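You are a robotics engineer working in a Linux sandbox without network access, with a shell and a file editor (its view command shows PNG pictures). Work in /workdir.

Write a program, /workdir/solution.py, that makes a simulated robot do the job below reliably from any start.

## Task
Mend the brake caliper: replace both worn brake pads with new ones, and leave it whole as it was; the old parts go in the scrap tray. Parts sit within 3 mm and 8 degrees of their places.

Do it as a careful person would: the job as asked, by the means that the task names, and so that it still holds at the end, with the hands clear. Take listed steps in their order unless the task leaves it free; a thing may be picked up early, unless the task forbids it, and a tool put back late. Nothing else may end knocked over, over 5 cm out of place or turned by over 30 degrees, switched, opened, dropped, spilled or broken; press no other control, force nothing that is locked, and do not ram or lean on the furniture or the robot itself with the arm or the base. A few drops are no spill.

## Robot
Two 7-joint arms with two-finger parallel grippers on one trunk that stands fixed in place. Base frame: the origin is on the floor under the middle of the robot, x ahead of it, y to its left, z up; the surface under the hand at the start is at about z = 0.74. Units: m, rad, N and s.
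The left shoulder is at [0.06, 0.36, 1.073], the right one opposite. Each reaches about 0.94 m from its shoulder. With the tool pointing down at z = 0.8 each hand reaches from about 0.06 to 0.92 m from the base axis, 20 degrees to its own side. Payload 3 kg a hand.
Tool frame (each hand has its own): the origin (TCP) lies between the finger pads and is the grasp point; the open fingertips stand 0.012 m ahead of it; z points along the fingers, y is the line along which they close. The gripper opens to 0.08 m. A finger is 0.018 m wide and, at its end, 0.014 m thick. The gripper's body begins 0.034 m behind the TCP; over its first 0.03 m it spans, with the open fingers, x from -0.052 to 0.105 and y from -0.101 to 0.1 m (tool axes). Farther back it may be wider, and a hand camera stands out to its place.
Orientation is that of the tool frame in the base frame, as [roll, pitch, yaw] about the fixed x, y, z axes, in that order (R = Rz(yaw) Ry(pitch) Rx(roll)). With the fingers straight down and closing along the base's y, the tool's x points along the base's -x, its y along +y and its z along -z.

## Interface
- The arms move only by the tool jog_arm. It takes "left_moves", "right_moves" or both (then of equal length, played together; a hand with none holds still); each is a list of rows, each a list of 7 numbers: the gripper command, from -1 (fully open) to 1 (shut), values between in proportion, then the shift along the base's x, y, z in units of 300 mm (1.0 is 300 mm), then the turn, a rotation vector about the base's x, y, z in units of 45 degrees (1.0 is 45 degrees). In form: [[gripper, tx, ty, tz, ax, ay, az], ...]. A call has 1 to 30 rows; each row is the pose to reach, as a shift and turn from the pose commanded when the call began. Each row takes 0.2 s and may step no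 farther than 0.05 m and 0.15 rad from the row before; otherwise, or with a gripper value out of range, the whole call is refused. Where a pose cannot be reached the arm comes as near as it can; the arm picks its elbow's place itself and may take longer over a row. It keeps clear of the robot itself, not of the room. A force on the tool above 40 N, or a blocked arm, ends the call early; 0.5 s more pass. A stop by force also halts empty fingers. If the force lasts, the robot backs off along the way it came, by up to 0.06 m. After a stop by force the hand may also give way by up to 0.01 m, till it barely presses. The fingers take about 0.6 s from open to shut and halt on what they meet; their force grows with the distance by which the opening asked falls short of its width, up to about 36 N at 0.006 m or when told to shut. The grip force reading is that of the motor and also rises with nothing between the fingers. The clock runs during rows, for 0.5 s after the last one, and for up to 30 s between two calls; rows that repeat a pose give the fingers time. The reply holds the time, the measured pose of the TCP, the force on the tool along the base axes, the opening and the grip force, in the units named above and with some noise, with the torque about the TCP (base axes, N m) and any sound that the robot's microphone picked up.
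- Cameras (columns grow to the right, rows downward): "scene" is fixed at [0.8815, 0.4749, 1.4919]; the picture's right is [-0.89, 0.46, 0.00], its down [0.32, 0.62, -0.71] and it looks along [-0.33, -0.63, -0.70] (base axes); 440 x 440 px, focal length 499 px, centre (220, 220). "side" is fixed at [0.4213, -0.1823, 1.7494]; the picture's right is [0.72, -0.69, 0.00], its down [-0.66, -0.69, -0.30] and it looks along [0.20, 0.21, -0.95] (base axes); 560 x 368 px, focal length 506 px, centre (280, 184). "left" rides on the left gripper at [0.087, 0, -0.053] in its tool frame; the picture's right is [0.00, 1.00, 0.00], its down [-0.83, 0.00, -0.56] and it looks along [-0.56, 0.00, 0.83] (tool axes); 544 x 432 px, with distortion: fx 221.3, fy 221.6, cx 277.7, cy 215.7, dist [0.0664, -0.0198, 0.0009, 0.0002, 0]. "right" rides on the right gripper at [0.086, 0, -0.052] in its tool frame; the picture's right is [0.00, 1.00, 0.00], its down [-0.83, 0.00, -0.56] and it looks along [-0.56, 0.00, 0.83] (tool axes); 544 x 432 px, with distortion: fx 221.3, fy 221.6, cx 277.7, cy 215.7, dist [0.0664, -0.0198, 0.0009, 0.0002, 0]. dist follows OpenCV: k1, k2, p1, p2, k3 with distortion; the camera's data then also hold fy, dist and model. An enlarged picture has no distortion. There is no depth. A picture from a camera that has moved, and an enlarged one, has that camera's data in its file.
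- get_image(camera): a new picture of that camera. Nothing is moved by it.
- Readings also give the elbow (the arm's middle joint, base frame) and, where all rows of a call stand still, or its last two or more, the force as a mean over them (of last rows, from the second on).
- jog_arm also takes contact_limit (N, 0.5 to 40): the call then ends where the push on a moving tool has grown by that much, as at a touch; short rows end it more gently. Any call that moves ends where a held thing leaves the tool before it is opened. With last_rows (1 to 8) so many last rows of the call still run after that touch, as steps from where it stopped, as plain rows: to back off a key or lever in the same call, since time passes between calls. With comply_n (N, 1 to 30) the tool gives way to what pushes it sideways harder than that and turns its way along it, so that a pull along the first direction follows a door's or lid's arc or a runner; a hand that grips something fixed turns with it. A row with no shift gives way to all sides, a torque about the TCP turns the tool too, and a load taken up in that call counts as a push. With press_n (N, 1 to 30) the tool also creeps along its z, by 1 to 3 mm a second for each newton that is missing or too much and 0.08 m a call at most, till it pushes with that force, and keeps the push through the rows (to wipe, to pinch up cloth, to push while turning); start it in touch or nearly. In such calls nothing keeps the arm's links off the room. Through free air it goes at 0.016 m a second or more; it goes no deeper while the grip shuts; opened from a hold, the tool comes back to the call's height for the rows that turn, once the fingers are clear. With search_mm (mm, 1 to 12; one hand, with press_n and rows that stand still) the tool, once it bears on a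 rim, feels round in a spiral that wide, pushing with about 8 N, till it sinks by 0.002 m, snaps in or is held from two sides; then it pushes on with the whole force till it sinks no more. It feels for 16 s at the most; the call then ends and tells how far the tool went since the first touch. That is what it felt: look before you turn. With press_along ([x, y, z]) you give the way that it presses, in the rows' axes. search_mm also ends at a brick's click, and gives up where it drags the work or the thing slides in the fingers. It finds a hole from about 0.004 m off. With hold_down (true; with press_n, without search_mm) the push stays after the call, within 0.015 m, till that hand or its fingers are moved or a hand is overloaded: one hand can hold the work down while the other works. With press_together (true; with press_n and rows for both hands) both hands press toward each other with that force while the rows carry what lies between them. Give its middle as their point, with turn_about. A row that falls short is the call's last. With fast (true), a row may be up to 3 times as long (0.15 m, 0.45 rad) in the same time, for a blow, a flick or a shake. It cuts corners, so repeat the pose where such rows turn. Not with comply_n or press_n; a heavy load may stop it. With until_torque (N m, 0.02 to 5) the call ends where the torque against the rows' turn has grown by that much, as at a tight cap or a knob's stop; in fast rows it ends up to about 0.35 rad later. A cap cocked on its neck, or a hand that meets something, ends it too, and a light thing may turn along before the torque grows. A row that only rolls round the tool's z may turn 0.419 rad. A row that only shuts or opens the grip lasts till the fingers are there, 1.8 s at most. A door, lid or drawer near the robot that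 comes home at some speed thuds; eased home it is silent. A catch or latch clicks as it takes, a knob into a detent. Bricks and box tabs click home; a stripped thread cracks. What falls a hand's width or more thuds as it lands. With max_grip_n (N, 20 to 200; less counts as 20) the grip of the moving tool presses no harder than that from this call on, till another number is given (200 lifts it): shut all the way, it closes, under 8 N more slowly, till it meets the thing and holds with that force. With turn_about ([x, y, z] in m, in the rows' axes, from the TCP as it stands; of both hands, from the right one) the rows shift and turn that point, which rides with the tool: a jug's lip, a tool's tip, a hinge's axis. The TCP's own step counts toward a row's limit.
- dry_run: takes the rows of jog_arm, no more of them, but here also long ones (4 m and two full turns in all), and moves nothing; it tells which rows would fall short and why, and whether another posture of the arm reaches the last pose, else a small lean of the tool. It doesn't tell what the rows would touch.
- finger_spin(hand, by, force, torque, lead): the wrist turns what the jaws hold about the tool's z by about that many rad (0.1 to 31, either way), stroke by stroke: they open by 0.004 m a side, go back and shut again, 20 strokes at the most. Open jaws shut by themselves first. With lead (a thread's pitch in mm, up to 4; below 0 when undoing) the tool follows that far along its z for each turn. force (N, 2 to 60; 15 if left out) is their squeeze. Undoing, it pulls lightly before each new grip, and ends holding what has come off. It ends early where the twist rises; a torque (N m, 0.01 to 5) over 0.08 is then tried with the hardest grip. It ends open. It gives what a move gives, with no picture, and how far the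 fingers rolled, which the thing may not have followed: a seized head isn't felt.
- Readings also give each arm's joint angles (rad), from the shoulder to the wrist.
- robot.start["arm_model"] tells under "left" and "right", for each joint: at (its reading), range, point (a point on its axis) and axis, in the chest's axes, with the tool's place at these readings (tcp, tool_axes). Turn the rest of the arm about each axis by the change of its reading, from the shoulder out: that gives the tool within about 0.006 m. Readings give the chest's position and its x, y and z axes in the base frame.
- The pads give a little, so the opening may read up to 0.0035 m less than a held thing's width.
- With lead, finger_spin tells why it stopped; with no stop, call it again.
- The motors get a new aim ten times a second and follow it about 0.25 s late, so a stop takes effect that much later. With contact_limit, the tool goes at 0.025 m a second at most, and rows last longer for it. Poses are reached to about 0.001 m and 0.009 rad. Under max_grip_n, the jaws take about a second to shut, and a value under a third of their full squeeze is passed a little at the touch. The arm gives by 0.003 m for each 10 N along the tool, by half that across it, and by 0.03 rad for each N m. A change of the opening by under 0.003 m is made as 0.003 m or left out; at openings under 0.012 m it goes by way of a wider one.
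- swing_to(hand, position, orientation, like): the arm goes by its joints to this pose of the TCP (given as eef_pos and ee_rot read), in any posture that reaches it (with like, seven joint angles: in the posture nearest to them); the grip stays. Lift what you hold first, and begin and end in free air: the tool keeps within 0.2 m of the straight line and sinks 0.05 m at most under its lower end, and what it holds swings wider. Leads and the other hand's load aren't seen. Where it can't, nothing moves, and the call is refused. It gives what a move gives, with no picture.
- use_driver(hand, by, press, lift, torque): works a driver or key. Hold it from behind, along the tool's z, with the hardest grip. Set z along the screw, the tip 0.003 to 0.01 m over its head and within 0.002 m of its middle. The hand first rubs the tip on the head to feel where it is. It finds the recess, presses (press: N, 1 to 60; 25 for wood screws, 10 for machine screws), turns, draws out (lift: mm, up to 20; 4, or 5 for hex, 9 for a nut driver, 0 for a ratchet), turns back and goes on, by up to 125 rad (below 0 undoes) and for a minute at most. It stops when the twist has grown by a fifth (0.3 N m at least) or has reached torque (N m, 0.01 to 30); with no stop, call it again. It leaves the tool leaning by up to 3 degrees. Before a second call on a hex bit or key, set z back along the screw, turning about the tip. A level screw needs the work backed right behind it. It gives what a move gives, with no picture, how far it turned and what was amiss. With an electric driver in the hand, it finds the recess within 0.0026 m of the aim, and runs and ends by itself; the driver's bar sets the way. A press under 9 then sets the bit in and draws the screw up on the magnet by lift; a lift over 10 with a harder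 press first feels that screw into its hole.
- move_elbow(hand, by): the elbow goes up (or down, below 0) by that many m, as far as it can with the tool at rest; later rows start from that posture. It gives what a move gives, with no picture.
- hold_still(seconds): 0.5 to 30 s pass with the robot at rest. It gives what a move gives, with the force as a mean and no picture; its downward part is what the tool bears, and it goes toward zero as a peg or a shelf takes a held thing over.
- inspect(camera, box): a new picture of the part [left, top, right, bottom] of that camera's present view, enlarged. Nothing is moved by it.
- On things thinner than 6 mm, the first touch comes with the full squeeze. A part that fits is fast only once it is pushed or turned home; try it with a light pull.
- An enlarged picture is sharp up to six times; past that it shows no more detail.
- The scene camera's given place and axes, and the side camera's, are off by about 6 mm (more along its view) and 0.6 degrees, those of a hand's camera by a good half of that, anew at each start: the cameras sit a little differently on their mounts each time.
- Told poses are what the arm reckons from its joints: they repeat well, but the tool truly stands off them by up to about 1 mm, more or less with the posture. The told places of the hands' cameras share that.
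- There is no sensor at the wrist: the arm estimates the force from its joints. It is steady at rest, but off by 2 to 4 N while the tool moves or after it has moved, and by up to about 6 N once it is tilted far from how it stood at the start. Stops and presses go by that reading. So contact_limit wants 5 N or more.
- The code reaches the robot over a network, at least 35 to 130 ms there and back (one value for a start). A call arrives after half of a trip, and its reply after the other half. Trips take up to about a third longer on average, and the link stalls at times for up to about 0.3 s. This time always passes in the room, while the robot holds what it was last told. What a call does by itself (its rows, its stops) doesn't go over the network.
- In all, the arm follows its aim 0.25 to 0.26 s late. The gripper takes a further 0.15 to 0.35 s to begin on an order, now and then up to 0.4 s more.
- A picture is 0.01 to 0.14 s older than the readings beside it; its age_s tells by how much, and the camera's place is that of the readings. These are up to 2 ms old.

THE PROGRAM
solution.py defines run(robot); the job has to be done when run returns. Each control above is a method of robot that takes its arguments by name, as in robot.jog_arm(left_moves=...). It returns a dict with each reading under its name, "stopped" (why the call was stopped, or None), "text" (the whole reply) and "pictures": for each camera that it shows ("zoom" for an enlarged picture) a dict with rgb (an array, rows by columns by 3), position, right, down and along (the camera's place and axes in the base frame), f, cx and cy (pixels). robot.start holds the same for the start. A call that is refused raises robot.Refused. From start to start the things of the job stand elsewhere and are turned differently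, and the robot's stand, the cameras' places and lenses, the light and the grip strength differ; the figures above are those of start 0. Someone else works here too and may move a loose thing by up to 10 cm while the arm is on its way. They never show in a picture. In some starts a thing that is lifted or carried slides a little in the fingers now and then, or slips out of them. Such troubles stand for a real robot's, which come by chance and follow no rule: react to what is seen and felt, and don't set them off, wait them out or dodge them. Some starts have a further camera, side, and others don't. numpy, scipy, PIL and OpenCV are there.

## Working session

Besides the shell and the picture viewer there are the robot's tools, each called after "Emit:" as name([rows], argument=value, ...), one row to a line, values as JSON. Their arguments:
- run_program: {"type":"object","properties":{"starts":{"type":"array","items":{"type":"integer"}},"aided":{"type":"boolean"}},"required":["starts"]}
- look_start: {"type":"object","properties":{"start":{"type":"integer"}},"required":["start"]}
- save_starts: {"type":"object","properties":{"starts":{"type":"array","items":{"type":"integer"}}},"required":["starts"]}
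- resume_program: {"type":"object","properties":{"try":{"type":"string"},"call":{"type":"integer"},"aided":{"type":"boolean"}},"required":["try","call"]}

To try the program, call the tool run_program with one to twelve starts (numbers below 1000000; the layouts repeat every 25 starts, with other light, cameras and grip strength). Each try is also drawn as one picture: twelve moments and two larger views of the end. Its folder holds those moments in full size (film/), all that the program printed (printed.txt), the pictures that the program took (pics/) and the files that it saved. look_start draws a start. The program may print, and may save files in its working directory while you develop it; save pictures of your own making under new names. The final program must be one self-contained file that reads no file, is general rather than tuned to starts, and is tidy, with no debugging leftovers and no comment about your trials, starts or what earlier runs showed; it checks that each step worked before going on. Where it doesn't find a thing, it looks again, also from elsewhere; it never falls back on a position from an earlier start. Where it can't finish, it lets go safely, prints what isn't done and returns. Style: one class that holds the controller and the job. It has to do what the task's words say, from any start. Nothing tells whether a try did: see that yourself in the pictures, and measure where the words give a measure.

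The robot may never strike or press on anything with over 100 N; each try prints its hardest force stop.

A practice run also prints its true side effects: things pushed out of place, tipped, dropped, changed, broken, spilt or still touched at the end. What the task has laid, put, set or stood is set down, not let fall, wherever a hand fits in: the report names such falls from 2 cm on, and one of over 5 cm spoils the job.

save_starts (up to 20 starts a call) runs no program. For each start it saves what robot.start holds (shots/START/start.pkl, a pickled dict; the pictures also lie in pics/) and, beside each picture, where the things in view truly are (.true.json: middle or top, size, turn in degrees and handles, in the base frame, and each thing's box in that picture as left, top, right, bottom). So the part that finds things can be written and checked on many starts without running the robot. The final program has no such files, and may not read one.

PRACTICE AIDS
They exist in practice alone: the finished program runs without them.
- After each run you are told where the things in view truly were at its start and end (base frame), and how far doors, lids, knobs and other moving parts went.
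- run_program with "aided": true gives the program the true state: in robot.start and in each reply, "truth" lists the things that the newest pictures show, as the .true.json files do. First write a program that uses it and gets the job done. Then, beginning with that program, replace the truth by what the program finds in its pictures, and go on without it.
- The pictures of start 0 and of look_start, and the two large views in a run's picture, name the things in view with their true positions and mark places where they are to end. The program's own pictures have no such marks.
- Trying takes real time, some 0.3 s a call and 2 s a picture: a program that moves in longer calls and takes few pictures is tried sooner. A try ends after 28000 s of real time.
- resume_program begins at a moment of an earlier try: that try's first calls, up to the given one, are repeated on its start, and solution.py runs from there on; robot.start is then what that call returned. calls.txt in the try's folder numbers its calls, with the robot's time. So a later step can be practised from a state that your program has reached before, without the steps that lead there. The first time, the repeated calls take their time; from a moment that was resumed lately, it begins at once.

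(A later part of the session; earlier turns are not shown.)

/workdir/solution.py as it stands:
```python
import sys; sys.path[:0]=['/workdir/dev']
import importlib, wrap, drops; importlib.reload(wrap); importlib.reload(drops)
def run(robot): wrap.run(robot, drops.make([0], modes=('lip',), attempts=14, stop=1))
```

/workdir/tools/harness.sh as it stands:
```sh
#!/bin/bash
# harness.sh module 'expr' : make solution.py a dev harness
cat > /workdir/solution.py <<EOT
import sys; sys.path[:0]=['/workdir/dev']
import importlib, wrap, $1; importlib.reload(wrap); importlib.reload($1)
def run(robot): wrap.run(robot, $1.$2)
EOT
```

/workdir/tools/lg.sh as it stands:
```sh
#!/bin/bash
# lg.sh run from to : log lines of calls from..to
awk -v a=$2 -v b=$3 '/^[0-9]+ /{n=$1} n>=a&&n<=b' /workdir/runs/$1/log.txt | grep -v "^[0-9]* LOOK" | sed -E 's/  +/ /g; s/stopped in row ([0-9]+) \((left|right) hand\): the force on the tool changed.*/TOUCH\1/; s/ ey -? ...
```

```bash
cd /workdir; grep -n "T scrap" runs/042_start203/log.txt; tools/lg.sh 042_start203 30 135 210 | grep -v "fit v" | head -130
```

```text
5:        T scrap tray (0.595, -0.325, 0.754) -90.0 0
174:        T scrap tray (0.576, -0.325, 0.754) -91.0 0
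30 attempt/grasp/travel/glide r t 33.2 [604.7 -59.7 868. 0. 0.1 0.1] F [ 0.7 -2.1 2.5] w 80.0 g 0 
31 attempt/grasp/approach r t 34.1 [604.8 -59.6 854.7 0. 0.1 0.1] F [ 1.7 -1.2 1.4] w 80.0 g 0 
32 attempt/grasp/approach r t 34.9 [605. -59.7 849.4 0. 0.1 0.1] F [ 3.4 -1.4 2. ] w 80.0 g 0 
33 attempt/grasp/approach r t 35.8 [604.7 -59.4 846.7 0. 0.1 0.1] F [ 2.9 -0.5 0.4] w 80.0 g 0 
34 attempt/grasp r t 37.4 [605.4 -60. 828.4 0. 0.1 0.1] F [ 1.5 -2.5 4.2] w 80.0 g 0 
35 attempt/grasp r t 39.2 [605.3 -59.6 828.4 0. 0.1 0.1] F [-0.3 0.4 3.4] w 61.6 g 39 
36 attempt/grasp r t 40.2 [605.3 -59.6 828.4 0. 0.1 0.1] F [-0.3 0.5 3.4] w 61.6 g 39 
37 attempt/withdraw/shift r t 41.9 [605.1 -60.2 860.6 0. 0.1 0.1] F [ 0. 0.8 -1.3] w 61.6 g 39 heard: pop
39 attempt/set_aside/travel/glide r t 43.2 [549. -60.9 860. 0. 0.1 0.1] F [ 2.6 2.3 -0.1] w 61.6 g 39 
40 attempt/set_aside/travel/glide r t 44.9 [548.8 -60.7 860. 0. 0.1 0.1] F [2.2 1.4 0.6] w 71.4 g 0 
41 attempt/set_aside/travel/glide r t 46.3 [548.8 -60.7 860. 0. 0.1 0.1] F [2.2 1.4 0.6] w 0.0 g 30 
SLIP dust cover
PRINT dust cover: left the tool (emulated)
42 recover/let_go/open_to r t 48.4 [548.8 -60.7 860. 0. 0.1 0.1] F [2.3 1.4 0.6] w 79.6 g 0 
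43 recover/let_go r t 49.4 [549. -60.8 890.1 0. 0.1 0.1] F [ 2.2 -2.2 0.1] w 79.6 g 0 
44 attempt/use/stand_by/travel/glide l t 50.3 [ 449.6 280.5 1040.2 0. -0. -0. ] F [ 1.1 -0.8 1.1] w 80.0 g 0 
45 attempt/use/stand_by/travel/glide/mind_elbow l t 51.2 [ 449.6 280.5 1040.2 0. -0. -0. ] F [ 1.1 -0.9 1.3] w 80.0 g 0 left hand out of reach, approached as far as the arm can: row 1
47 attempt/find/travel/glide r t 52.6 [549.2 -60.4 930.5 0. 0.1 0.1] F [ 1.6 -2.3 -0.4] w 79.6 g 0 
48 attempt/find/travel/glide r t 53.7 [508.4 -60.8 930.1 0. -0. -0. ] F [ 3.2 -1. 0.1] w 79.6 g 0 
 T pad spring (0.605, -0.06, 0.816) -90.0 0
 T pad pin (0.599, -0.06, 0.819) -90.0 90
 T dust cover (0.49, -0.072, 0.758) -101.0 180
 T worn brake pad (0.596, -0.06, 0.8) -90.0 0
 T worn brake pad (0.614, -0.06, 0.8) 90.0 0
52 attempt/find/examine/travel/glide r t 80.5 [493.4 -63.7 904.6 -0.1 -10. -3.7] F [2.7 0. 2.2] w 79.6 g 0 
53 attempt/find/examine/travel/glide r t 81.5 [477.1 -65.2 880.1 0.3 -20.3 -7.1] F [ 3.2 -1.5 1.9] w 79.6 g 0 
54 attempt/find/examine/travel/glide r t 83.0 [461.7 -68.9 853.9 1.7 -30.1 -11.2] F [1.9 0.1 0.6] w 79.6 g 0 
55 attempt/find/examine/travel/glide r t 85.4 [461.7 -68.5 811.7 1.6 -30.1 -11.2] F [ 1.1 -1.2 2.1] w 79.6 g 0 
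58 attempt/grasp/travel/glide r t 90.7 [464. -67. 810.7 0.3 -29.7 -11. ] F [1.6 0.4 2.1] w 79.6 g 0 
59 attempt/grasp/approach r t 91.5 [470.8 -68.4 798.1 0.3 -29.7 -11. ] F [-0.2 0. 1.8] w 79.6 g 0 
60 attempt/grasp/approach r t 92.4 [473.3 -69.4 795.4 -0.1 -30. -10.9] F [3.6 1. 1.9] w 79.6 g 0 
61 attempt/grasp/approach r t 93.2 [474. -69.1 791. -0.1 -30. -10.8] F [ 0.9 -1.3 2.6] w 79.6 g 0 
62 attempt/grasp r t 94.9 [484.1 -71.2 775.9 -0.1 -30. -10.8] F [2.5 0.7 0.9] w 79.6 g 0 
63 attempt/grasp r t 96.7 [484.2 -71.1 775.9 0.3 -29.8 -10.9] F [ 1.4 -0.5 1.6] w 61.2 g 39 
64 attempt/grasp r t 97.8 [484.2 -71.1 775.9 0.3 -29.8 -10.9] F [ 1.5 -0.6 1.5] w 61.2 g 38 
65 attempt/withdraw/shift r t 99.4 [483.7 -71.4 810.7 0.2 -29.7 -10.9] F [ 3.3 -0.8 -0.8] w 61.2 g 38 
67 attempt/set_aside/travel/glide r t 101.2 [483.4 -70.9 885.8 0.3 -29.7 -10.9] F [ 0.9 -0.6 -1.6] w 61.2 g 38 
68 attempt/set_aside/travel/glide r t 102.1 [480.2 -71.7 886.1 0.2 -29.7 -10.9] F [ 3.6 -1. 0.6] w 61.2 g 39 
69 attempt/set_aside/travel/glide r t 103.8 [ 459.8 -190.4 885.9 -0.5 -19.5 -7.2] F [1.7 0.7 2.2] w 61.2 g 39 
70 attempt/set_aside/travel/glide r t 105.3 [ 440. -309.8 886.5 -0.3 -9.5 -3.6] F [2.9 0.5 1.8] w 61.6 g 0 
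71 attempt/set_aside/travel/glide/mind_elbow r t 106.8 [ 440.6 -309.8 886.5 -0.5 -9.6 -3.5] F [ 1.2 -1. 1.5] w 0.0 g 28 right hand out of reach, approached as far as the arm can: row 1 | heard: thud
72 attempt/set_aside/travel/glide r t 107.4 [ 439.3 -317.7 886.7 -0.3 -9. -3.6] F [0.8 1.8 1. ] w 0.0 g 28 stopped in row 1 (right hand): the held thing left the tool; the commanded pose is now the measured one
PRINT dust cover: stopped in row 1 (right hand): the held thing left the tool; the commanded pose is now the measured one
73 recover/mind_elbow r t 108.4 [ 439.3 -316.9 886.6 -0.4 -8.9 -3.6] F [ 1.3 -0.3 1.3] w 0.0 g 29 right hand out of reach, approached as far as the arm can: row 1
74 recover/let_go/open_to r t 110.5 [ 439.3 -316.9 886.6 -0.4 -8.9 -3.6] F [ 1.3 -0.3 1.2] w 79.6 g 0 
75 recover/let_go r t 111.7 [ 434.9 -317.3 916.6 -0.4 -8.9 -3.6] F [ 3.2 -1. 0.9] w 79.6 g 0 
76 attempt/use/stand_by/travel/glide l t 112.6 [ 450.1 280.6 1040. 0. -0. -0. ] F [ 0.5 -0.3 1.7] w 80.0 g 0 
77 attempt/use/stand_by/travel/glide/mind_elbow l t 113.6 [ 450.1 280.6 1039.9 0. -0. -0. ] F [ 0.5 -0.3 1.7] w 80.0 g 0 left hand out of reach, approached as far as the arm can: row 1
79 attempt/find/travel/glide r t 114.8 [ 420.4 -317.4 930.8 0.2 -0.2 0.2] F [ 4. -1.6 1.1] w 79.6 g 0 
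80 attempt/find/travel/glide/mind_elbow r t 116.5 [ 420.2 -317.6 930.3 0.2 -0.2 -0. ] F [1. 0.4 1.7] w 79.6 g 0 right hand out of reach, approached as far as the arm can: row 1
 T dust cover (0.45, -0.311, 0.758) -93.0 180
84 attempt/find/examine/travel/glide r t 148.0 [ 436.2 -316.6 915.3 0.5 12.1 -0.2] F [ 3.2 -0.9 0.1] w 79.6 g 0 
85 attempt/find/examine/travel/glide r t 149.1 [ 453.2 -315.8 899.5 0.6 24.4 -0.8] F [ 1.9 -0.6 2.8] w 79.6 g 0 
86 attempt/find/examine/travel/glide r t 150.3 [ 469.4 -314.7 884.2 1.1 36.9 -1.1] F [ 1.4 -2.4 1.3] w 79.6 g 0 
87 attempt/find/examine/travel/glide r t 151.5 [ 486.5 -314.1 868.5 1.3 48.9 -1.4] F [ 0.8 -3.6 2.8] w 79.6 g 0 
88 attempt/find/examine/travel/glide r t 152.5 [ 502. -313.7 854.3 0.6 61.1 -2.4] F [ 0.7 -2.2 2.4] w 79.6 g 0 
89 attempt/find/examine/travel/glide r t 155.7 [ 502.9 -313.3 792. 0.8 61.1 -2.3] F [ 0.7 -0.5 3. ] w 79.6 g 0 
92 attempt/grasp/travel/glide r t 160.5 [ 495.2 -312.9 789.8 1. 60. -2.1] F [ 2.1 -2.1 3.2] w 79.6 g 0 
93 attempt/grasp/approach r t 161.4 [ 483.3 -312.1 782.2 1. 60.1 -2.1] F [ 2.1 -3.8 3.6] w 79.6 g 0 
94 attempt/grasp/approach r t 162.2 [ 479.3 -312.3 781.6 0.1 59.8 -3.4] F [ 4.3 -2.3 3.5] w 79.6 g 0 
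95 attempt/grasp/approach r t 163.1 [ 476.4 -312.3 778.5 0.2 59.8 -3.3] F [ 2.2 -3.1 4.9] w 79.6 g 0 
96 attempt/grasp r t 164.7 [ 461. -311.1 770.5 0.9 59.7 -2.6] F [ 2. -1.3 4.5] w 79.6 g 0 
97 attempt/grasp r t 166.5 [ 461. -311.2 770.4 0.9 59.8 -2.6] F [ 1.4 -1.6 4.3] w 61.4 g 39 
98 attempt/grasp r t 167.6 [ 461. -311.2 770.4 0.9 59.8 -2.6] F [ 1.5 -1.6 4.3] w 61.4 g 38 
99 attempt/withdraw/shift r t 169.3 [ 460.8 -311. 805.8 0.9 59.8 -2.6] F [ 1.3 -3.8 0.6] w 61.4 g 39 
101 attempt/set_aside/travel/glide r t 171.3 [ 460.6 -311.3 896.3 0.9 59.8 -2.6] F [ 0.1 -3. 0.8] w 61.4 g 39 
102 attempt/set_aside/travel/glide r t 172.5 [ 457.8 -322.4 897.1 12.3 48.5 23.7] F [ 1.9 -2.3 2.5] w 61.4 g 39 
103 attempt/set_aside/travel/glide r t 173.8 [ 454.2 -334.5 897. 15.2 35.4 42.1] F [ 0.5 -2.5 2.3] w 61.4 g 39 
104 attempt/set_aside/travel/glide r t 175.0 [ 450.9 -346.5 896.7 13.5 22.4 58.1] F [ 1.4 -1.8 2.9] w 61.4 g 39 
105 attempt/set_aside/travel/glide r t 176.4 [ 446.4 -358.5 896.6 8. 10.5 72.6] F [2. 1.3 1.4] w 61.4 g 39 
106 attempt/set_aside/travel/glide r t 177.7 [ 444.1 -370.4 896.9 -0.2 0.1 88.7] F [1.2 0.8 1.3] w 61.4 g 39 
107 attempt/set_aside/travel/glide r t 179.3 [ 437.6 -389.9 896.8 4.9 -8.7 118.1] F [ 2.5 0.2 -0.7] w 61.4 g 39 
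108 attempt/set_aside/travel/glide r t 181.0 [ 432. -410. 896.8 5.3 -18.4 148.1] F [ 3.8 -1.8 4.4] w 61.4 g 39 
109 attempt/set_aside/travel/glide r t 182.6 [ 426.7 -430. 897. 0.2 -26.7 179.9] F [ 2.3 -1. 0.2] w 61.4 g 40 
110 attempt/set_aside/travel/glide r t 186.8 [ 426.4 -429.5 808.5 0.2 -26.7 -179.9] F [ 1.6 -2.2 2.6] w 61.4 g 38 
 T dust cover (0.415, -0.43, 0.797) 90.0 93
 T scrap tray (0.576, -0.325, 0.754) -91.0 0
113 attempt/set_aside/lower r t 188.3 [ 426.2 -429.6 801.6 -0.3 -27. -179.2] F [ 2.3 -1. 3.5] w 61.4 g 39 
114 attempt/set_aside/lower r t 190.3 [ 426.4 -430. 793.8 -0.3 -27. -179.2] F [ 2.2 -1.4 2.9] w 61.4 g 39 TOUCH6
115 attempt/set_aside/let_go/open_to r t 192.1 [ 426.3 -429.9 793.8 -0.3 -27. -179.2] F [ 2.1 -1.3 2.5] w 77.3 g 0 
116 attempt/set_aside/let_go r t 193.7 [ 447.3 -430.1 836.7 -0.3 -27. -179.2] F [ 2.1 -2.2 1.8] w 77.3 g 0 
PRINT dust cover: the dust cover is not upright yet
117 recover/let_go/open_to r t 195.2 [ 447.3 -430.1 836.5 -0.3 -27. -179.2] F [ 2.5 -2.2 1.8] w 77.3 g 0 
118 recover/let_go r t 196.2 [ 461.7 -430.4 862.9 -0.2 -27. -179.2] F [ 1.8 -3.5 -1. ] w 77.3 g 0 
119 attempt/use/stand_by/travel/glide l t 197.0 [ 450.6 280.4 1039.9 0. -0. -0. ] F [-0.3 -0.9 2.9] w 80.0 g 0 
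120 attempt/use/stand_by/travel/glide/mind_elbow l t 198.0 [ 450.6 280.4 1039.9 0. -0. -0. ] F [-0.2 -0.9 3. ] w 80.0 g 0 left hand out of reach, approached as far as the arm can: row 1
122 attempt/find/travel/glide r t 199.6 [ 461.2 -430.2 929.1 -0.2 -27. -179.2] F [ 1.7 -3.2 0.6] w 77.3 g 0 
123 attempt/find/travel/glide r t 201.6 [ 451.7 -429.9 929.7 5.8 -13.4 133.7] F [ 2.1 -3.3 0.2] w 77.3 g 0 
124 attempt/find/travel/glide r t 203.7 [ 441.4 -429.7 929.3 0. -0.4 89.8] F [ 1.7 -1.1 0.1] w 77.3 g 0 
125 attempt/find/travel/glide r t 205.7 [ 430.8 -429.6 929.5 0.1 -0.3 44.8] F [ 2.8 -2.7 0.6] w 77.3 g 0 
126 attempt/find/travel/glide r t 207.8 [ 420.4 -429.5 929.5 0.1 -0.4 -0.2] F [ 3.9 -0.4 1.9] w 77.3 g 0 
 T dust cover (0.417, -0.43, 0.782) 90.0 90
 T blue plug (0.409, -0.65, 0.746) -180.0 90
130 attempt/find/examine/travel/glide r t 242.4 [ 423. -429.3 842.9 0.1 -0.3 -0. ] F [ 0.5 -0.5 3.2] w 77.3 g 0 
133 attempt/grasp/travel/glide r t 247.6 [ 424. -429.9 834.6 0.1 -0.3 -0. ] F [ 1.9 -0.3 2.5] w 77.3 g 0 
134 attempt/grasp/approach r t 248.4 [ 423.7 -429.9 821.2 0.1 -0.3 -0. ] F [2.1 0. 1.9] w 77.3 g 0 
135 attempt/grasp/approach r t 249.3 [ 424.1 -430.1 816.6 0.1 -0.4 0. ] F [ 1.3 -1.7 0.5] w 77.3 g 0 
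```

```bash
cd /workdir; cat > dev/mix.py <<'EOF'
import drops, importlib, numpy as np, time
importlib.reload(drops)
def make(**k):
    return drops.make(**k)
EOF
tools/harness.sh drops "make([7,8,9], modes=('path','edge','edge'), attempts=14)"
```

```text
(no output)
```

Emit:
run_program(starts=[225,227,229,231,232,233,234,236], aided=true)

```text
start 225: the program ran to its end; ended at 579 s after 464 calls; force stops 0; side effects: none; picture: runs/043_start225/film.png
truly, at the start (base frame, m): new brake pad middle [0.629, 0.209, 0.776], turned -90.0 degrees; new brake pad middle [0.629, 0.141, 0.776], turned -90.0 degrees; dust cover middle [0.655, -0.06, 0.828], turned -90.0 degrees; scrap tray top [0.645, -0.325, 0.744], turned -90.0 degrees; scrap tray middle [0.645, -0.325, 0.754], turned -90.0 degrees; leaflet middle [0.916, -0.025, 0.873], turned -83.0 degrees
truly, at the end (base frame, m): new brake pad middle [0.649, -0.06, 0.8], turned -90.0 degrees; new brake pad middle [0.661, -0.06, 0.8], turned 90.0 degrees; dust cover middle [0.655, -0.06, 0.828], turned -90.0 degrees; worn brake pad middle [0.639, -0.36, 0.746], turned -90.0 degrees; worn brake pad middle [0.639, -0.29, 0.746], turned 90.0 degrees; scrap tray top [0.645, -0.325, 0.744], turned -90.0 degrees; scrap tray middle [0.645, -0.325, 0.754], turned -90.0 degrees; black plug middle [0.527, -0.635, 0.746], turned -180.0 degrees; blue plug middle [0.459, -0.65, 0.746], turned -180.0 degrees; yellow plug middle [0.597, -0.645, 0.746], turned -180.0 degrees
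ok 7 spring [303-369] at -111 0 38 > -102 0 -64 y0 t0 rr
ok 9 cover [407-462] at -102 0 52 > -100 1 -48 y15 t5 rr

start 227: the program ran to its end; ended at 892 s after 634 calls; force stops 0; side effects: none; picture: runs/043_start227/film.png
truly, at the start (base frame, m): new brake pad middle [0.729, 0.259, 0.776], turned -90.0 degrees; new brake pad middle [0.729, 0.191, 0.776], turned -90.0 degrees; dust cover middle [0.755, -0.01, 0.828], turned -90.0 degrees; scrap tray top [0.745, -0.275, 0.744], turned -90.0 degrees; scrap tray middle [0.745, -0.275, 0.754], turned -90.0 degrees
truly, at the end (base frame, m): new brake pad middle [0.749, -0.009, 0.8], turned -90.0 degrees; new brake pad middle [0.761, -0.01, 0.8], turned 90.0 degrees; dust cover middle [0.755, -0.01, 0.828], turned 90.0 degrees; worn brake pad middle [0.733, -0.312, 0.746], turned -90.0 degrees; worn brake pad middle [0.731, -0.24, 0.746], turned 90.0 degrees; scrap tray top [0.737, -0.275, 0.744], turned -90.0 degrees; blue plug middle [0.559, -0.6, 0.746], turned -180.0 degrees; scrap tray middle [0.737, -0.275, 0.754], turned -90.0 degrees; black plug middle [0.627, -0.585, 0.746], turned -180.0 degrees
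ok 7 spring [276-450] at -65 0 37 > -136 0 -64 y102 t0 rPrr | fingers missed 
ok 9 cover [479-629] at -103 0 48 > -208 39 -53 y-21 t180 rrrr |  is not upright yet

start 229: the program ran to its end; ended at 1132 s after 830 calls; force stops 0; side effects: none; picture: runs/043_start229/film.png
truly, at the start (base frame, m): new brake pad middle [0.579, 0.209, 0.776], turned -90.0 degrees; new brake pad middle [0.579, 0.141, 0.776], turned -90.0 degrees; dust cover middle [0.605, -0.06, 0.828], turned -90.0 degrees; scrap tray top [0.595, -0.325, 0.744], turned -90.0 degrees; scrap tray middle [0.595, -0.325, 0.754], turned -90.0 degrees
truly, at the end (base frame, m): new brake pad middle [0.599, -0.06, 0.8], turned -90.0 degrees; new brake pad middle [0.611, -0.06, 0.8], turned 90.0 degrees; pad spring middle [0.604, -0.059, 0.816], turned 90.0 degrees; pad pin middle [0.599, -0.06, 0.819], turned -90.0 degrees; dust cover middle [0.414, -0.096, 0.758], turned -72.0 degrees; worn brake pad middle [0.582, -0.359, 0.746], turned -90.0 degrees; worn brake pad middle [0.583, -0.29, 0.746], turned 90.0 degrees; scrap tray top [0.588, -0.325, 0.744], turned -90.0 degrees; scrap tray middle [0.588, -0.325, 0.754], turned -90.0 degrees; black plug middle [0.477, -0.635, 0.746], turned -180.0 degrees; blue plug middle [0.409, -0.65, 0.746], turned -180.0 degrees; yellow plug middle [0.547, -0.645, 0.746], turned -180.0 degrees
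ok 7 spring [300-475] at -32 0 38 > -82 -10 -65 y31 t90 rPrr | fingers met something abov
FAIL 9 cover [515-830] at -33 0 50 > -190 -36 -53 y18 t180 r | fingers missed

start 231: the program ran to its end; ended at 805 s after 553 calls; force stops 0; side effects: none; picture: runs/043_start231/film.png
truly, at the start (base frame, m): new brake pad middle [0.579, 0.259, 0.776], turned -90.0 degrees; new brake pad middle [0.579, 0.191, 0.776], turned -90.0 degrees; dust cover middle [0.605, -0.01, 0.828], turned -90.0 degrees; scrap tray top [0.595, -0.275, 0.744], turned -90.0 degrees; leaflet middle [0.841, -0.075, 0.873], turned -84.0 degrees; scrap tray middle [0.595, -0.275, 0.754], turned -90.0 degrees
truly, at the end (base frame, m): new brake pad middle [0.599, -0.01, 0.8], turned -90.0 degrees; new brake pad middle [0.612, -0.009, 0.8], turned 90.0 degrees; dust cover middle [0.605, -0.01, 0.828], turned 90.0 degrees; worn brake pad middle [0.589, -0.31, 0.746], turned -90.0 degrees; worn brake pad middle [0.589, -0.24, 0.746], turned 90.0 degrees; scrap tray top [0.595, -0.275, 0.744], turned -90.0 degrees; scrap tray middle [0.595, -0.275, 0.754], turned -90.0 degrees; black plug middle [0.477, -0.585, 0.746], turned -180.0 degrees; blue plug middle [0.409, -0.6, 0.746], turned -180.0 degrees; yellow plug middle [0.547, -0.595, 0.746], turned -180.0 degrees
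ok 7 spring [275-345] at -100 0 38 > -79 0 -63 y0 t0 rr
ok 9 cover [381-551] at -92 0 51 > -183 -1 -51 y2 t180 rrrrr |  is not upright yet

start 232: the program ran to its end; ended at 822 s after 584 calls; force stops 2, the hardest at 40 N; side effects: none; picture: runs/043_start232/film.png
truly, at the start (base frame, m): new brake pad middle [0.629, 0.359, 0.776], turned -90.0 degrees; new brake pad middle [0.629, 0.291, 0.776], turned -90.0 degrees; dust cover middle [0.655, 0.09, 0.828], turned -90.0 degrees; scrap tray top [0.645, -0.175, 0.744], turned -90.0 degrees; scrap tray middle [0.645, -0.175, 0.754], turned -90.0 degrees; leaflet middle [0.916, 0.025, 0.873], turned -102.0 degrees
truly, at the end (base frame, m): new brake pad middle [0.649, 0.09, 0.8], turned -90.0 degrees; new brake pad middle [0.662, 0.09, 0.8], turned 90.0 degrees; dust cover middle [0.655, 0.09, 0.828], turned -90.0 degrees; worn brake pad middle [0.656, -0.208, 0.746], turned 93.0 degrees; worn brake pad middle [0.646, -0.139, 0.746], turned 93.0 degrees; scrap tray top [0.653, -0.172, 0.744], turned -88.0 degrees; scrap tray middle [0.653, -0.172, 0.754], turned -88.0 degrees; black plug middle [0.527, -0.485, 0.746], turned -180.0 degrees; blue plug middle [0.459, -0.5, 0.746], turned -180.0 degrees; yellow plug middle [0.597, -0.495, 0.746], turned -180.0 degrees
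ok 3 worn [98-317]  rP | stopped in row 6 (right ha; hand falls short of its ai; fingers met something abov; fingers missed ; stopped in row 1 (right ha; stopped in row 3 (right ha
ok 7 spring [440-502] at -52 0 37 > -101 2 -63 y-12 t0 rr | there is no room to take 
ok 9 cover [538-582] at -36 0 51 > 9 0 25 y0 t11 rr

start 233: the program ran to its end; ended at 532 s after 431 calls; force stops 0; side effects: none; picture: runs/043_start233/film.png
truly, at the start (base frame, m): new brake pad middle [0.729, 0.309, 0.776], turned -90.0 degrees; new brake pad middle [0.729, 0.241, 0.776], turned -90.0 degrees; dust cover middle [0.755, 0.04, 0.828], turned -90.0 degrees; scrap tray top [0.745, -0.225, 0.744], turned -90.0 degrees
truly, at the end (base frame, m): new brake pad middle [0.749, 0.04, 0.8], turned -90.0 degrees; new brake pad middle [0.761, 0.04, 0.8], turned 90.0 degrees; dust cover middle [0.755, 0.04, 0.828], turned -90.0 degrees; worn brake pad middle [0.737, -0.259, 0.746], turned -90.0 degrees; worn brake pad middle [0.738, -0.191, 0.746], turned 90.0 degrees; scrap tray top [0.745, -0.225, 0.744], turned -90.0 degrees; blue plug middle [0.559, -0.55, 0.746], turned -180.0 degrees; black plug middle [0.627, -0.535, 0.746], turned -180.0 degrees; scrap tray middle [0.745, -0.225, 0.754], turned -90.0 degrees
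ok 7 spring [277-338] at 0 0 15 > 0 0 6 y0 t0 rr
ok 9 cover [374-426] at -181 350 -5 > -171 287 -51 y0 t0 rr

start 234: the program ran to its end; ended at 731 s after 547 calls; force stops 0; side effects: none; picture: runs/043_start234/film.png
truly, at the start (base frame, m): new brake pad middle [0.679, 0.259, 0.776], turned -90.0 degrees; new brake pad middle [0.679, 0.191, 0.776], turned -90.0 degrees; dust cover middle [0.705, -0.01, 0.828], turned -90.0 degrees; scrap tray top [0.695, -0.275, 0.744], turned -90.0 degrees; scrap tray middle [0.695, -0.275, 0.754], turned -90.0 degrees; black plug middle [0.577, -0.585, 0.746], turned -180.0 degrees; yellow plug middle [0.647, -0.595, 0.746], turned -180.0 degrees
truly, at the end (base frame, m): new brake pad middle [0.698, -0.01, 0.8], turned -90.0 degrees; new brake pad middle [0.712, -0.01, 0.8], turned 90.0 degrees; dust cover middle [0.705, -0.01, 0.828], turned -90.0 degrees; worn brake pad middle [0.682, -0.311, 0.746], turned -91.0 degrees; worn brake pad middle [0.682, -0.241, 0.746], turned 89.0 degrees; scrap tray top [0.688, -0.275, 0.744], turned -91.0 degrees; scrap tray middle [0.688, -0.275, 0.754], turned -91.0 degrees; blue plug middle [0.509, -0.6, 0.746], turned -180.0 degrees; black plug middle [0.577, -0.585, 0.746], turned -180.0 degrees; yellow plug middle [0.647, -0.595, 0.746], turned -180.0 degrees
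ok 7 spring [275-424] at -77 0 37 > -67 2 -63 y3 t90 rrrr |  is not upright yet
ok 8 pin [424-490] at -68 0 8 > -121 -86 -65 y122 t86 rr
ok 9 cover [490-545] at -109 0 51 > -103 -3 -48 y4 t5 rr

start 236: the program ran to its end; ended at 1304 s after 769 calls; force stops 0; side effects: none; picture: runs/043_start236/film.png
truly, at the start (base frame, m): new brake pad middle [0.579, 0.359, 0.776], turned -90.0 degrees; new brake pad middle [0.579, 0.291, 0.776], turned -90.0 degrees; dust cover middle [0.605, 0.09, 0.828], turned -90.0 degrees; scrap tray top [0.595, -0.175, 0.744], turned -90.0 degrees; scrap tray middle [0.595, -0.175, 0.754], turned -90.0 degrees
truly, at the end (base frame, m): new brake pad middle [0.599, 0.09, 0.8], turned -90.0 degrees; new brake pad middle [0.611, 0.09, 0.8], turned 90.0 degrees; dust cover middle [0.605, 0.09, 0.828], turned 90.0 degrees; worn brake pad middle [0.588, -0.21, 0.746], turned -90.0 degrees; worn brake pad middle [0.589, -0.139, 0.746], turned 90.0 degrees; scrap tray top [0.595, -0.175, 0.744], turned -90.0 degrees; scrap tray middle [0.595, -0.175, 0.754], turned -90.0 degrees; black plug middle [0.477, -0.485, 0.746], turned -180.0 degrees; blue plug middle [0.409, -0.5, 0.746], turned -180.0 degrees; yellow plug middle [0.547, -0.495, 0.746], turned -180.0 degrees
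ok 5 new [197-373]  rPSr | stopped in row 6 (left han
ok 7 spring [410-513] at -55 0 38 > -183 -5 -64 y3 t90 rrr
ok 8 pin [513-600] at -98 5 -19 > -95 -1 -65 y2 t86 rr
ok 9 cover [600-765] at -99 0 51 > -160 -12 -51 y5 t154 rrrrr |  is not upright yet
```

```bash
cd /workdir; for r in 043_start227 043_start229 043_start234; do echo == $r; awk '/^[0-9]+ /{n=$1} /T scrap/{print n, $0}' runs/$r/log.txt; done; tools/lg.sh 043_start229 548 610 200 | grep -v "fit v.* recognise"
```

```text
== 043_start227
1         T scrap tray (0.745, -0.275, 0.754) -90.0 0
411         T scrap tray (0.737, -0.275, 0.754) -90.0 0
== 043_start229
1         T scrap tray (0.595, -0.325, 0.754) -90.0 0
434         T scrap tray (0.588, -0.325, 0.754) -90.0 0
== 043_start234
1         T scrap tray (0.695, -0.275, 0.754) -90.0 0
355         T scrap tray (0.688, -0.275, 0.754) -91.0 0
551 attempt/find/examine/travel/glide r t 776.5 [426.8 -80.4 854.4 0.7 -13. 28.4] F [-1.8 2.4 -0.1] w 79.6 g 0 
552 attempt/find/examine/travel/glide r t 777.6 [427.5 -80.8 841.1 0.7 -12.8 28.4] F [-0.3 1.1 0.2] w 79.6 g 0 
 fit v56 best_within COVER 0.10 [441.7 -82.2 782.2 25.1 -87.1 -18.6] d [-11.6 -1.9 0.3 0.7 -2.8 -22.2]
 fit v56 best_within COVER 0.20 [ 440.4 -87.4 785.3 -158.9 -65.2 175.2] d [-14.8 -9.7 -4.4 -10.4 -28.4 -9.3]
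555 attempt/find/travel/glide r t 783.2 [426.9 -80.5 929.9 0.8 -12.8 28.5] F [-2.2 0.5 -1.6] w 79.6 g 0 
556 attempt/find/travel/glide r t 784.9 [494.9 31.2 929.7 0. -0.2 -0.2] F [-2.7 1.3 -0.6] w 79.6 g 0 
560 attempt/find/examine/travel/glide r t 816.9 [706.3 26.6 854.6 0.2 -0.1 -0.1] F [-3.4 1.7 1. ] w 41.8 g 0 
561 attempt/find/examine/travel/glide r t 817.7 [706.4 26.7 848.3 0.2 -0.3 -0.1] F [-2.5 0.2 1.5] w 41.8 g 0 
 fit v58 best_within COVER 0.28 [ 707. 27.9 776. 147.5 -33.9 -118.2] d [ 7.9 -10.6 0.2 0.7 12.1 1. ]
 fit v58 best_within COVER 0.52 [ 709.5 22.4 781.3 142.5 -39.7 -126. ] d [ 5.9 -13.6 7.2 3.3 18.8 -9.2]
564 attempt/grasp/travel/glide r t 822.4 [706.2 26.5 853.8 0.2 -0.3 -0.1] F [-2. -0.7 0.1] w 37.7 g 0 
565 attempt/grasp/travel/glide r t 823.7 [692.5 29.9 854.2 -3.7 -13.9 -14.1] F [-1.9 1.9 2.7] w 37.7 g 0 
566 attempt/grasp/travel/glide r t 825.0 [678.6 33.9 854.6 -3.9 -28.3 -28.4] F [-1.6 2.2 0. ] w 37.7 g 0 
567 attempt/grasp/travel/glide r t 826.2 [664.1 36.5 854. 0.5 -42. -45.4] F [-2.2 -0.3 1.4] w 37.7 g 0 
568 attempt/grasp/travel/glide r t 827.0 [663.8 36.8 851.2 0.3 -42.1 -45.2] F [-2.5 -0.3 1.4] w 37.7 g 0 
569 attempt/grasp/approach r t 827.7 [670.6 30.6 840.8 0.4 -42. -45.2] F [-4.5 0.7 0.6] w 37.7 g 0 
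570 attempt/grasp/approach r t 828.5 [672.9 27.5 838.3 0.3 -42. -45.2] F [-2.8 0.2 0. ] w 37.7 g 0 
571 attempt/grasp/approach r t 829.3 [674.3 26.5 834.9 -0.3 -42.1 -44.7] F [-3.5 0.5 0.8] w 37.7 g 0 
572 attempt/grasp r t 830.9 [682.7 17.6 821. -0.3 -42.1 -44.8] F [-1.7 0.9 0.2] w 37.7 g 0 
573 attempt/grasp r t 832.2 [682.7 17.7 820.9 -0.3 -42.1 -44.7] F [-1.6 1. 0.2] w 0.0 g 26 
574 attempt/grasp r t 833.2 [682.7 17.7 820.9 -0.3 -42.1 -44.7] F [-1.8 0.9 0.2] w 0.0 g 26 
PRINT dust cover: the fingers missed the dust cover
575 recover/let_go/open_to r t 835.2 [684. 19.5 821.4 0.3 -42.1 -45. ] F [ 4.1 5.9 -2.1] w 78.5 g 0 
576 recover/let_go r t 836.2 [668.1 31.9 843.7 0.1 -42.1 -45.2] F [-1.9 0.5 0.7] w 79.9 g 0 
577 attempt/use/stand_by/travel/glide l t 837.0 [ 450. 280.8 1039.9 0.1 0.2 -0. ] F [ 0.4 2.9 -0.1] w 29.6 g 0 
578 attempt/use/stand_by/travel/glide/mind_elbow l t 837.9 [ 450. 280.8 1039.9 0.1 0.2 -0. ] F [ 0.4 3. -0.1] w 29.6 g 0 left hand out of reach, approached as far as the arm can: row 1
580 attempt/find/examine/travel/glide r t 839.5 [668.2 32.1 870.5 0.1 -42. -45.1] F [-2.5 -0.1 -0.1] w 37.1 g 0 
581 attempt/find/examine/travel/glide r t 840.8 [685.2 28.6 871.1 -4.2 -28. -28.2] F [-2.4 0.7 -1.1] w 37.1 g 0 
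582 attempt/find/examine/travel/glide r t 842.1 [702.9 24.5 870.9 -3.8 -13.8 -14. ] F [-3.1 2.9 0.5] w 37.1 g 0 
583 attempt/find/examine/travel/glide r t 843.5 [720.3 20.3 870.4 0.1 0.1 -0.2] F [-0.7 -0.5 1.9] w 37.1 g 0 
584 attempt/find/examine/travel/glide r t 844.7 [719.8 21.6 856.2 0.1 -0. -0.2] F [-1.1 0.4 -1. ] w 37.1 g 0 
 fit v59 best_within COVER 0.51 [ 713.7 26.5 780.8 138.8 -43.8 -124.6] d [ 4.9 2.1 0.7 0.5 4.9 -1. ]
 fit v59 best_within COVER 0.54 [ 707.3 24.9 790.9 137.2 -42.2 -122.1] d [-1.6 3.6 10.7 2.4 4.1 0.5]
587 attempt/grasp/travel/glide r t 849.8 [706.5 27.7 855.2 -3.9 -13. -10.2] F [-2.3 0.6 -0.7] w 37.1 g 0 
588 attempt/grasp/travel/glide r t 851.0 [693.9 32.7 855.5 -5.7 -26.9 -20.4] F [-1.7 1. 0.6] w 37.1 g 0 
589 attempt/grasp/travel/glide r t 852.3 [679. 39.9 855.4 -4.9 -40.4 -31. ] F [-2.3 0.8 0. ] w 37.1 g 0 
590 attempt/grasp/travel/glide r t 854.2 [666.4 45.4 854.6 0.2 -53.7 -45.2] F [-4.5 0.2 -1. ] w 37.1 g 0 
591 attempt/grasp/travel/glide r t 855.9 [665.4 46. 847.3 0.2 -53.7 -45.2] F [-2.9 1.9 0.8] w 37.1 g 0 
592 attempt/grasp/approach r t 856.6 [673.3 37.3 838.7 0.2 -53.7 -45.2] F [-3.1 0.9 0.6] w 37.1 g 0 
593 attempt/grasp/approach r t 857.4 [676.8 36. 836.9 0.3 -54.2 -45.3] F [-2.6 -0.3 -1.5] w 37.1 g 0 
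594 attempt/grasp/approach r t 858.2 [678. 33.4 833.2 0.3 -54.2 -45.2] F [-2.3 0.8 0.2] w 37.1 g 0 
595 attempt/grasp r t 859.8 [689.3 23.1 823.2 -0. -53.7 -45.1] F [-3.8 2.5 -0.1] w 37.1 g 0 
596 attempt/grasp r t 860.9 [689.2 23.1 823.2 0.1 -53.7 -45.1] F [-3.8 2.4 -0.3] w 0.0 g 25 
597 attempt/grasp r t 861.9 [689.2 23.2 823.2 0.1 -53.7 -45.1] F [-3.8 2.5 -0.4] w 0.0 g 26 
PRINT dust cover: the fingers missed the dust cover
598 recover/let_go/open_to r t 863.9 [689.2 23.1 823.2 0.1 -53.7 -45.1] F [-3.8 2.3 -0.4] w 79.6 g 0 
599 recover/let_go r t 865.0 [672. 39.6 840.6 -0. -53.7 -45.1] F [-3.1 0.9 0.4] w 79.6 g 0 
600 attempt/use/stand_by/travel/glide l t 865.8 [ 449.6 280.4 1040.1 0.2 -0.5 -0. ] F [ 1.1 4. -0.9] w 29.6 g 0 
601 attempt/use/stand_by/travel/glide/mind_elbow l t 866.7 [ 449.7 280.3 1040.2 0.2 -0.5 -0. ] F [ 1.2 4. -1. ] w 29.6 g 0 left hand out of reach, approached as far as the arm can: row 1
603 attempt/find/examine/travel/glide r t 868.4 [671.9 40.1 893.1 0.1 -53.7 -45.1] F [-2.7 0.7 0.7] w 38.4 g 0 
604 attempt/find/examine/travel/glide r t 869.7 [684.9 36.2 893.2 -5.6 -40.7 -30.6] F [-3.7 0.7 -1.3] w 38.4 g 0 
605 attempt/find/examine/travel/glide r t 870.9 [697.7 33.1 893.7 -6.4 -26.8 -19.3] F [-3.8 1.4 -1.1] w 38.4 g 0 
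606 attempt/find/examine/travel/glide r t 872.0 [710.7 29.5 893.5 -4. -13.2 -9.8] F [-3.4 0.3 -0.3] w 38.4 g 0 
607 attempt/find/examine/travel/glide r t 873.2 [723.4 26.1 893.6 0.3 -0.2 0.4] F [-1.5 1.7 0.6] w 38.4 g 0 
608 attempt/find/examine/travel/glide r t 875.3 [723.2 25.4 855.6 0.2 -0.2 0.2] F [-3.2 -0.1 -0.1] w 38.4 g 0 
 fit v60 best_within COVER 0.51 [ 715.1 28.3 780.7 137.6 -43.8 -123.4] d [1.9 1.1 0. 0.8 0.4 0.3]
 fit v60 best_within COVER 0.52 [ 707.8 16.5 793.4 136.3 -42.4 -121.5] d [-9.6 -6.7 12.8 2.3 -0.2 1.4]
```

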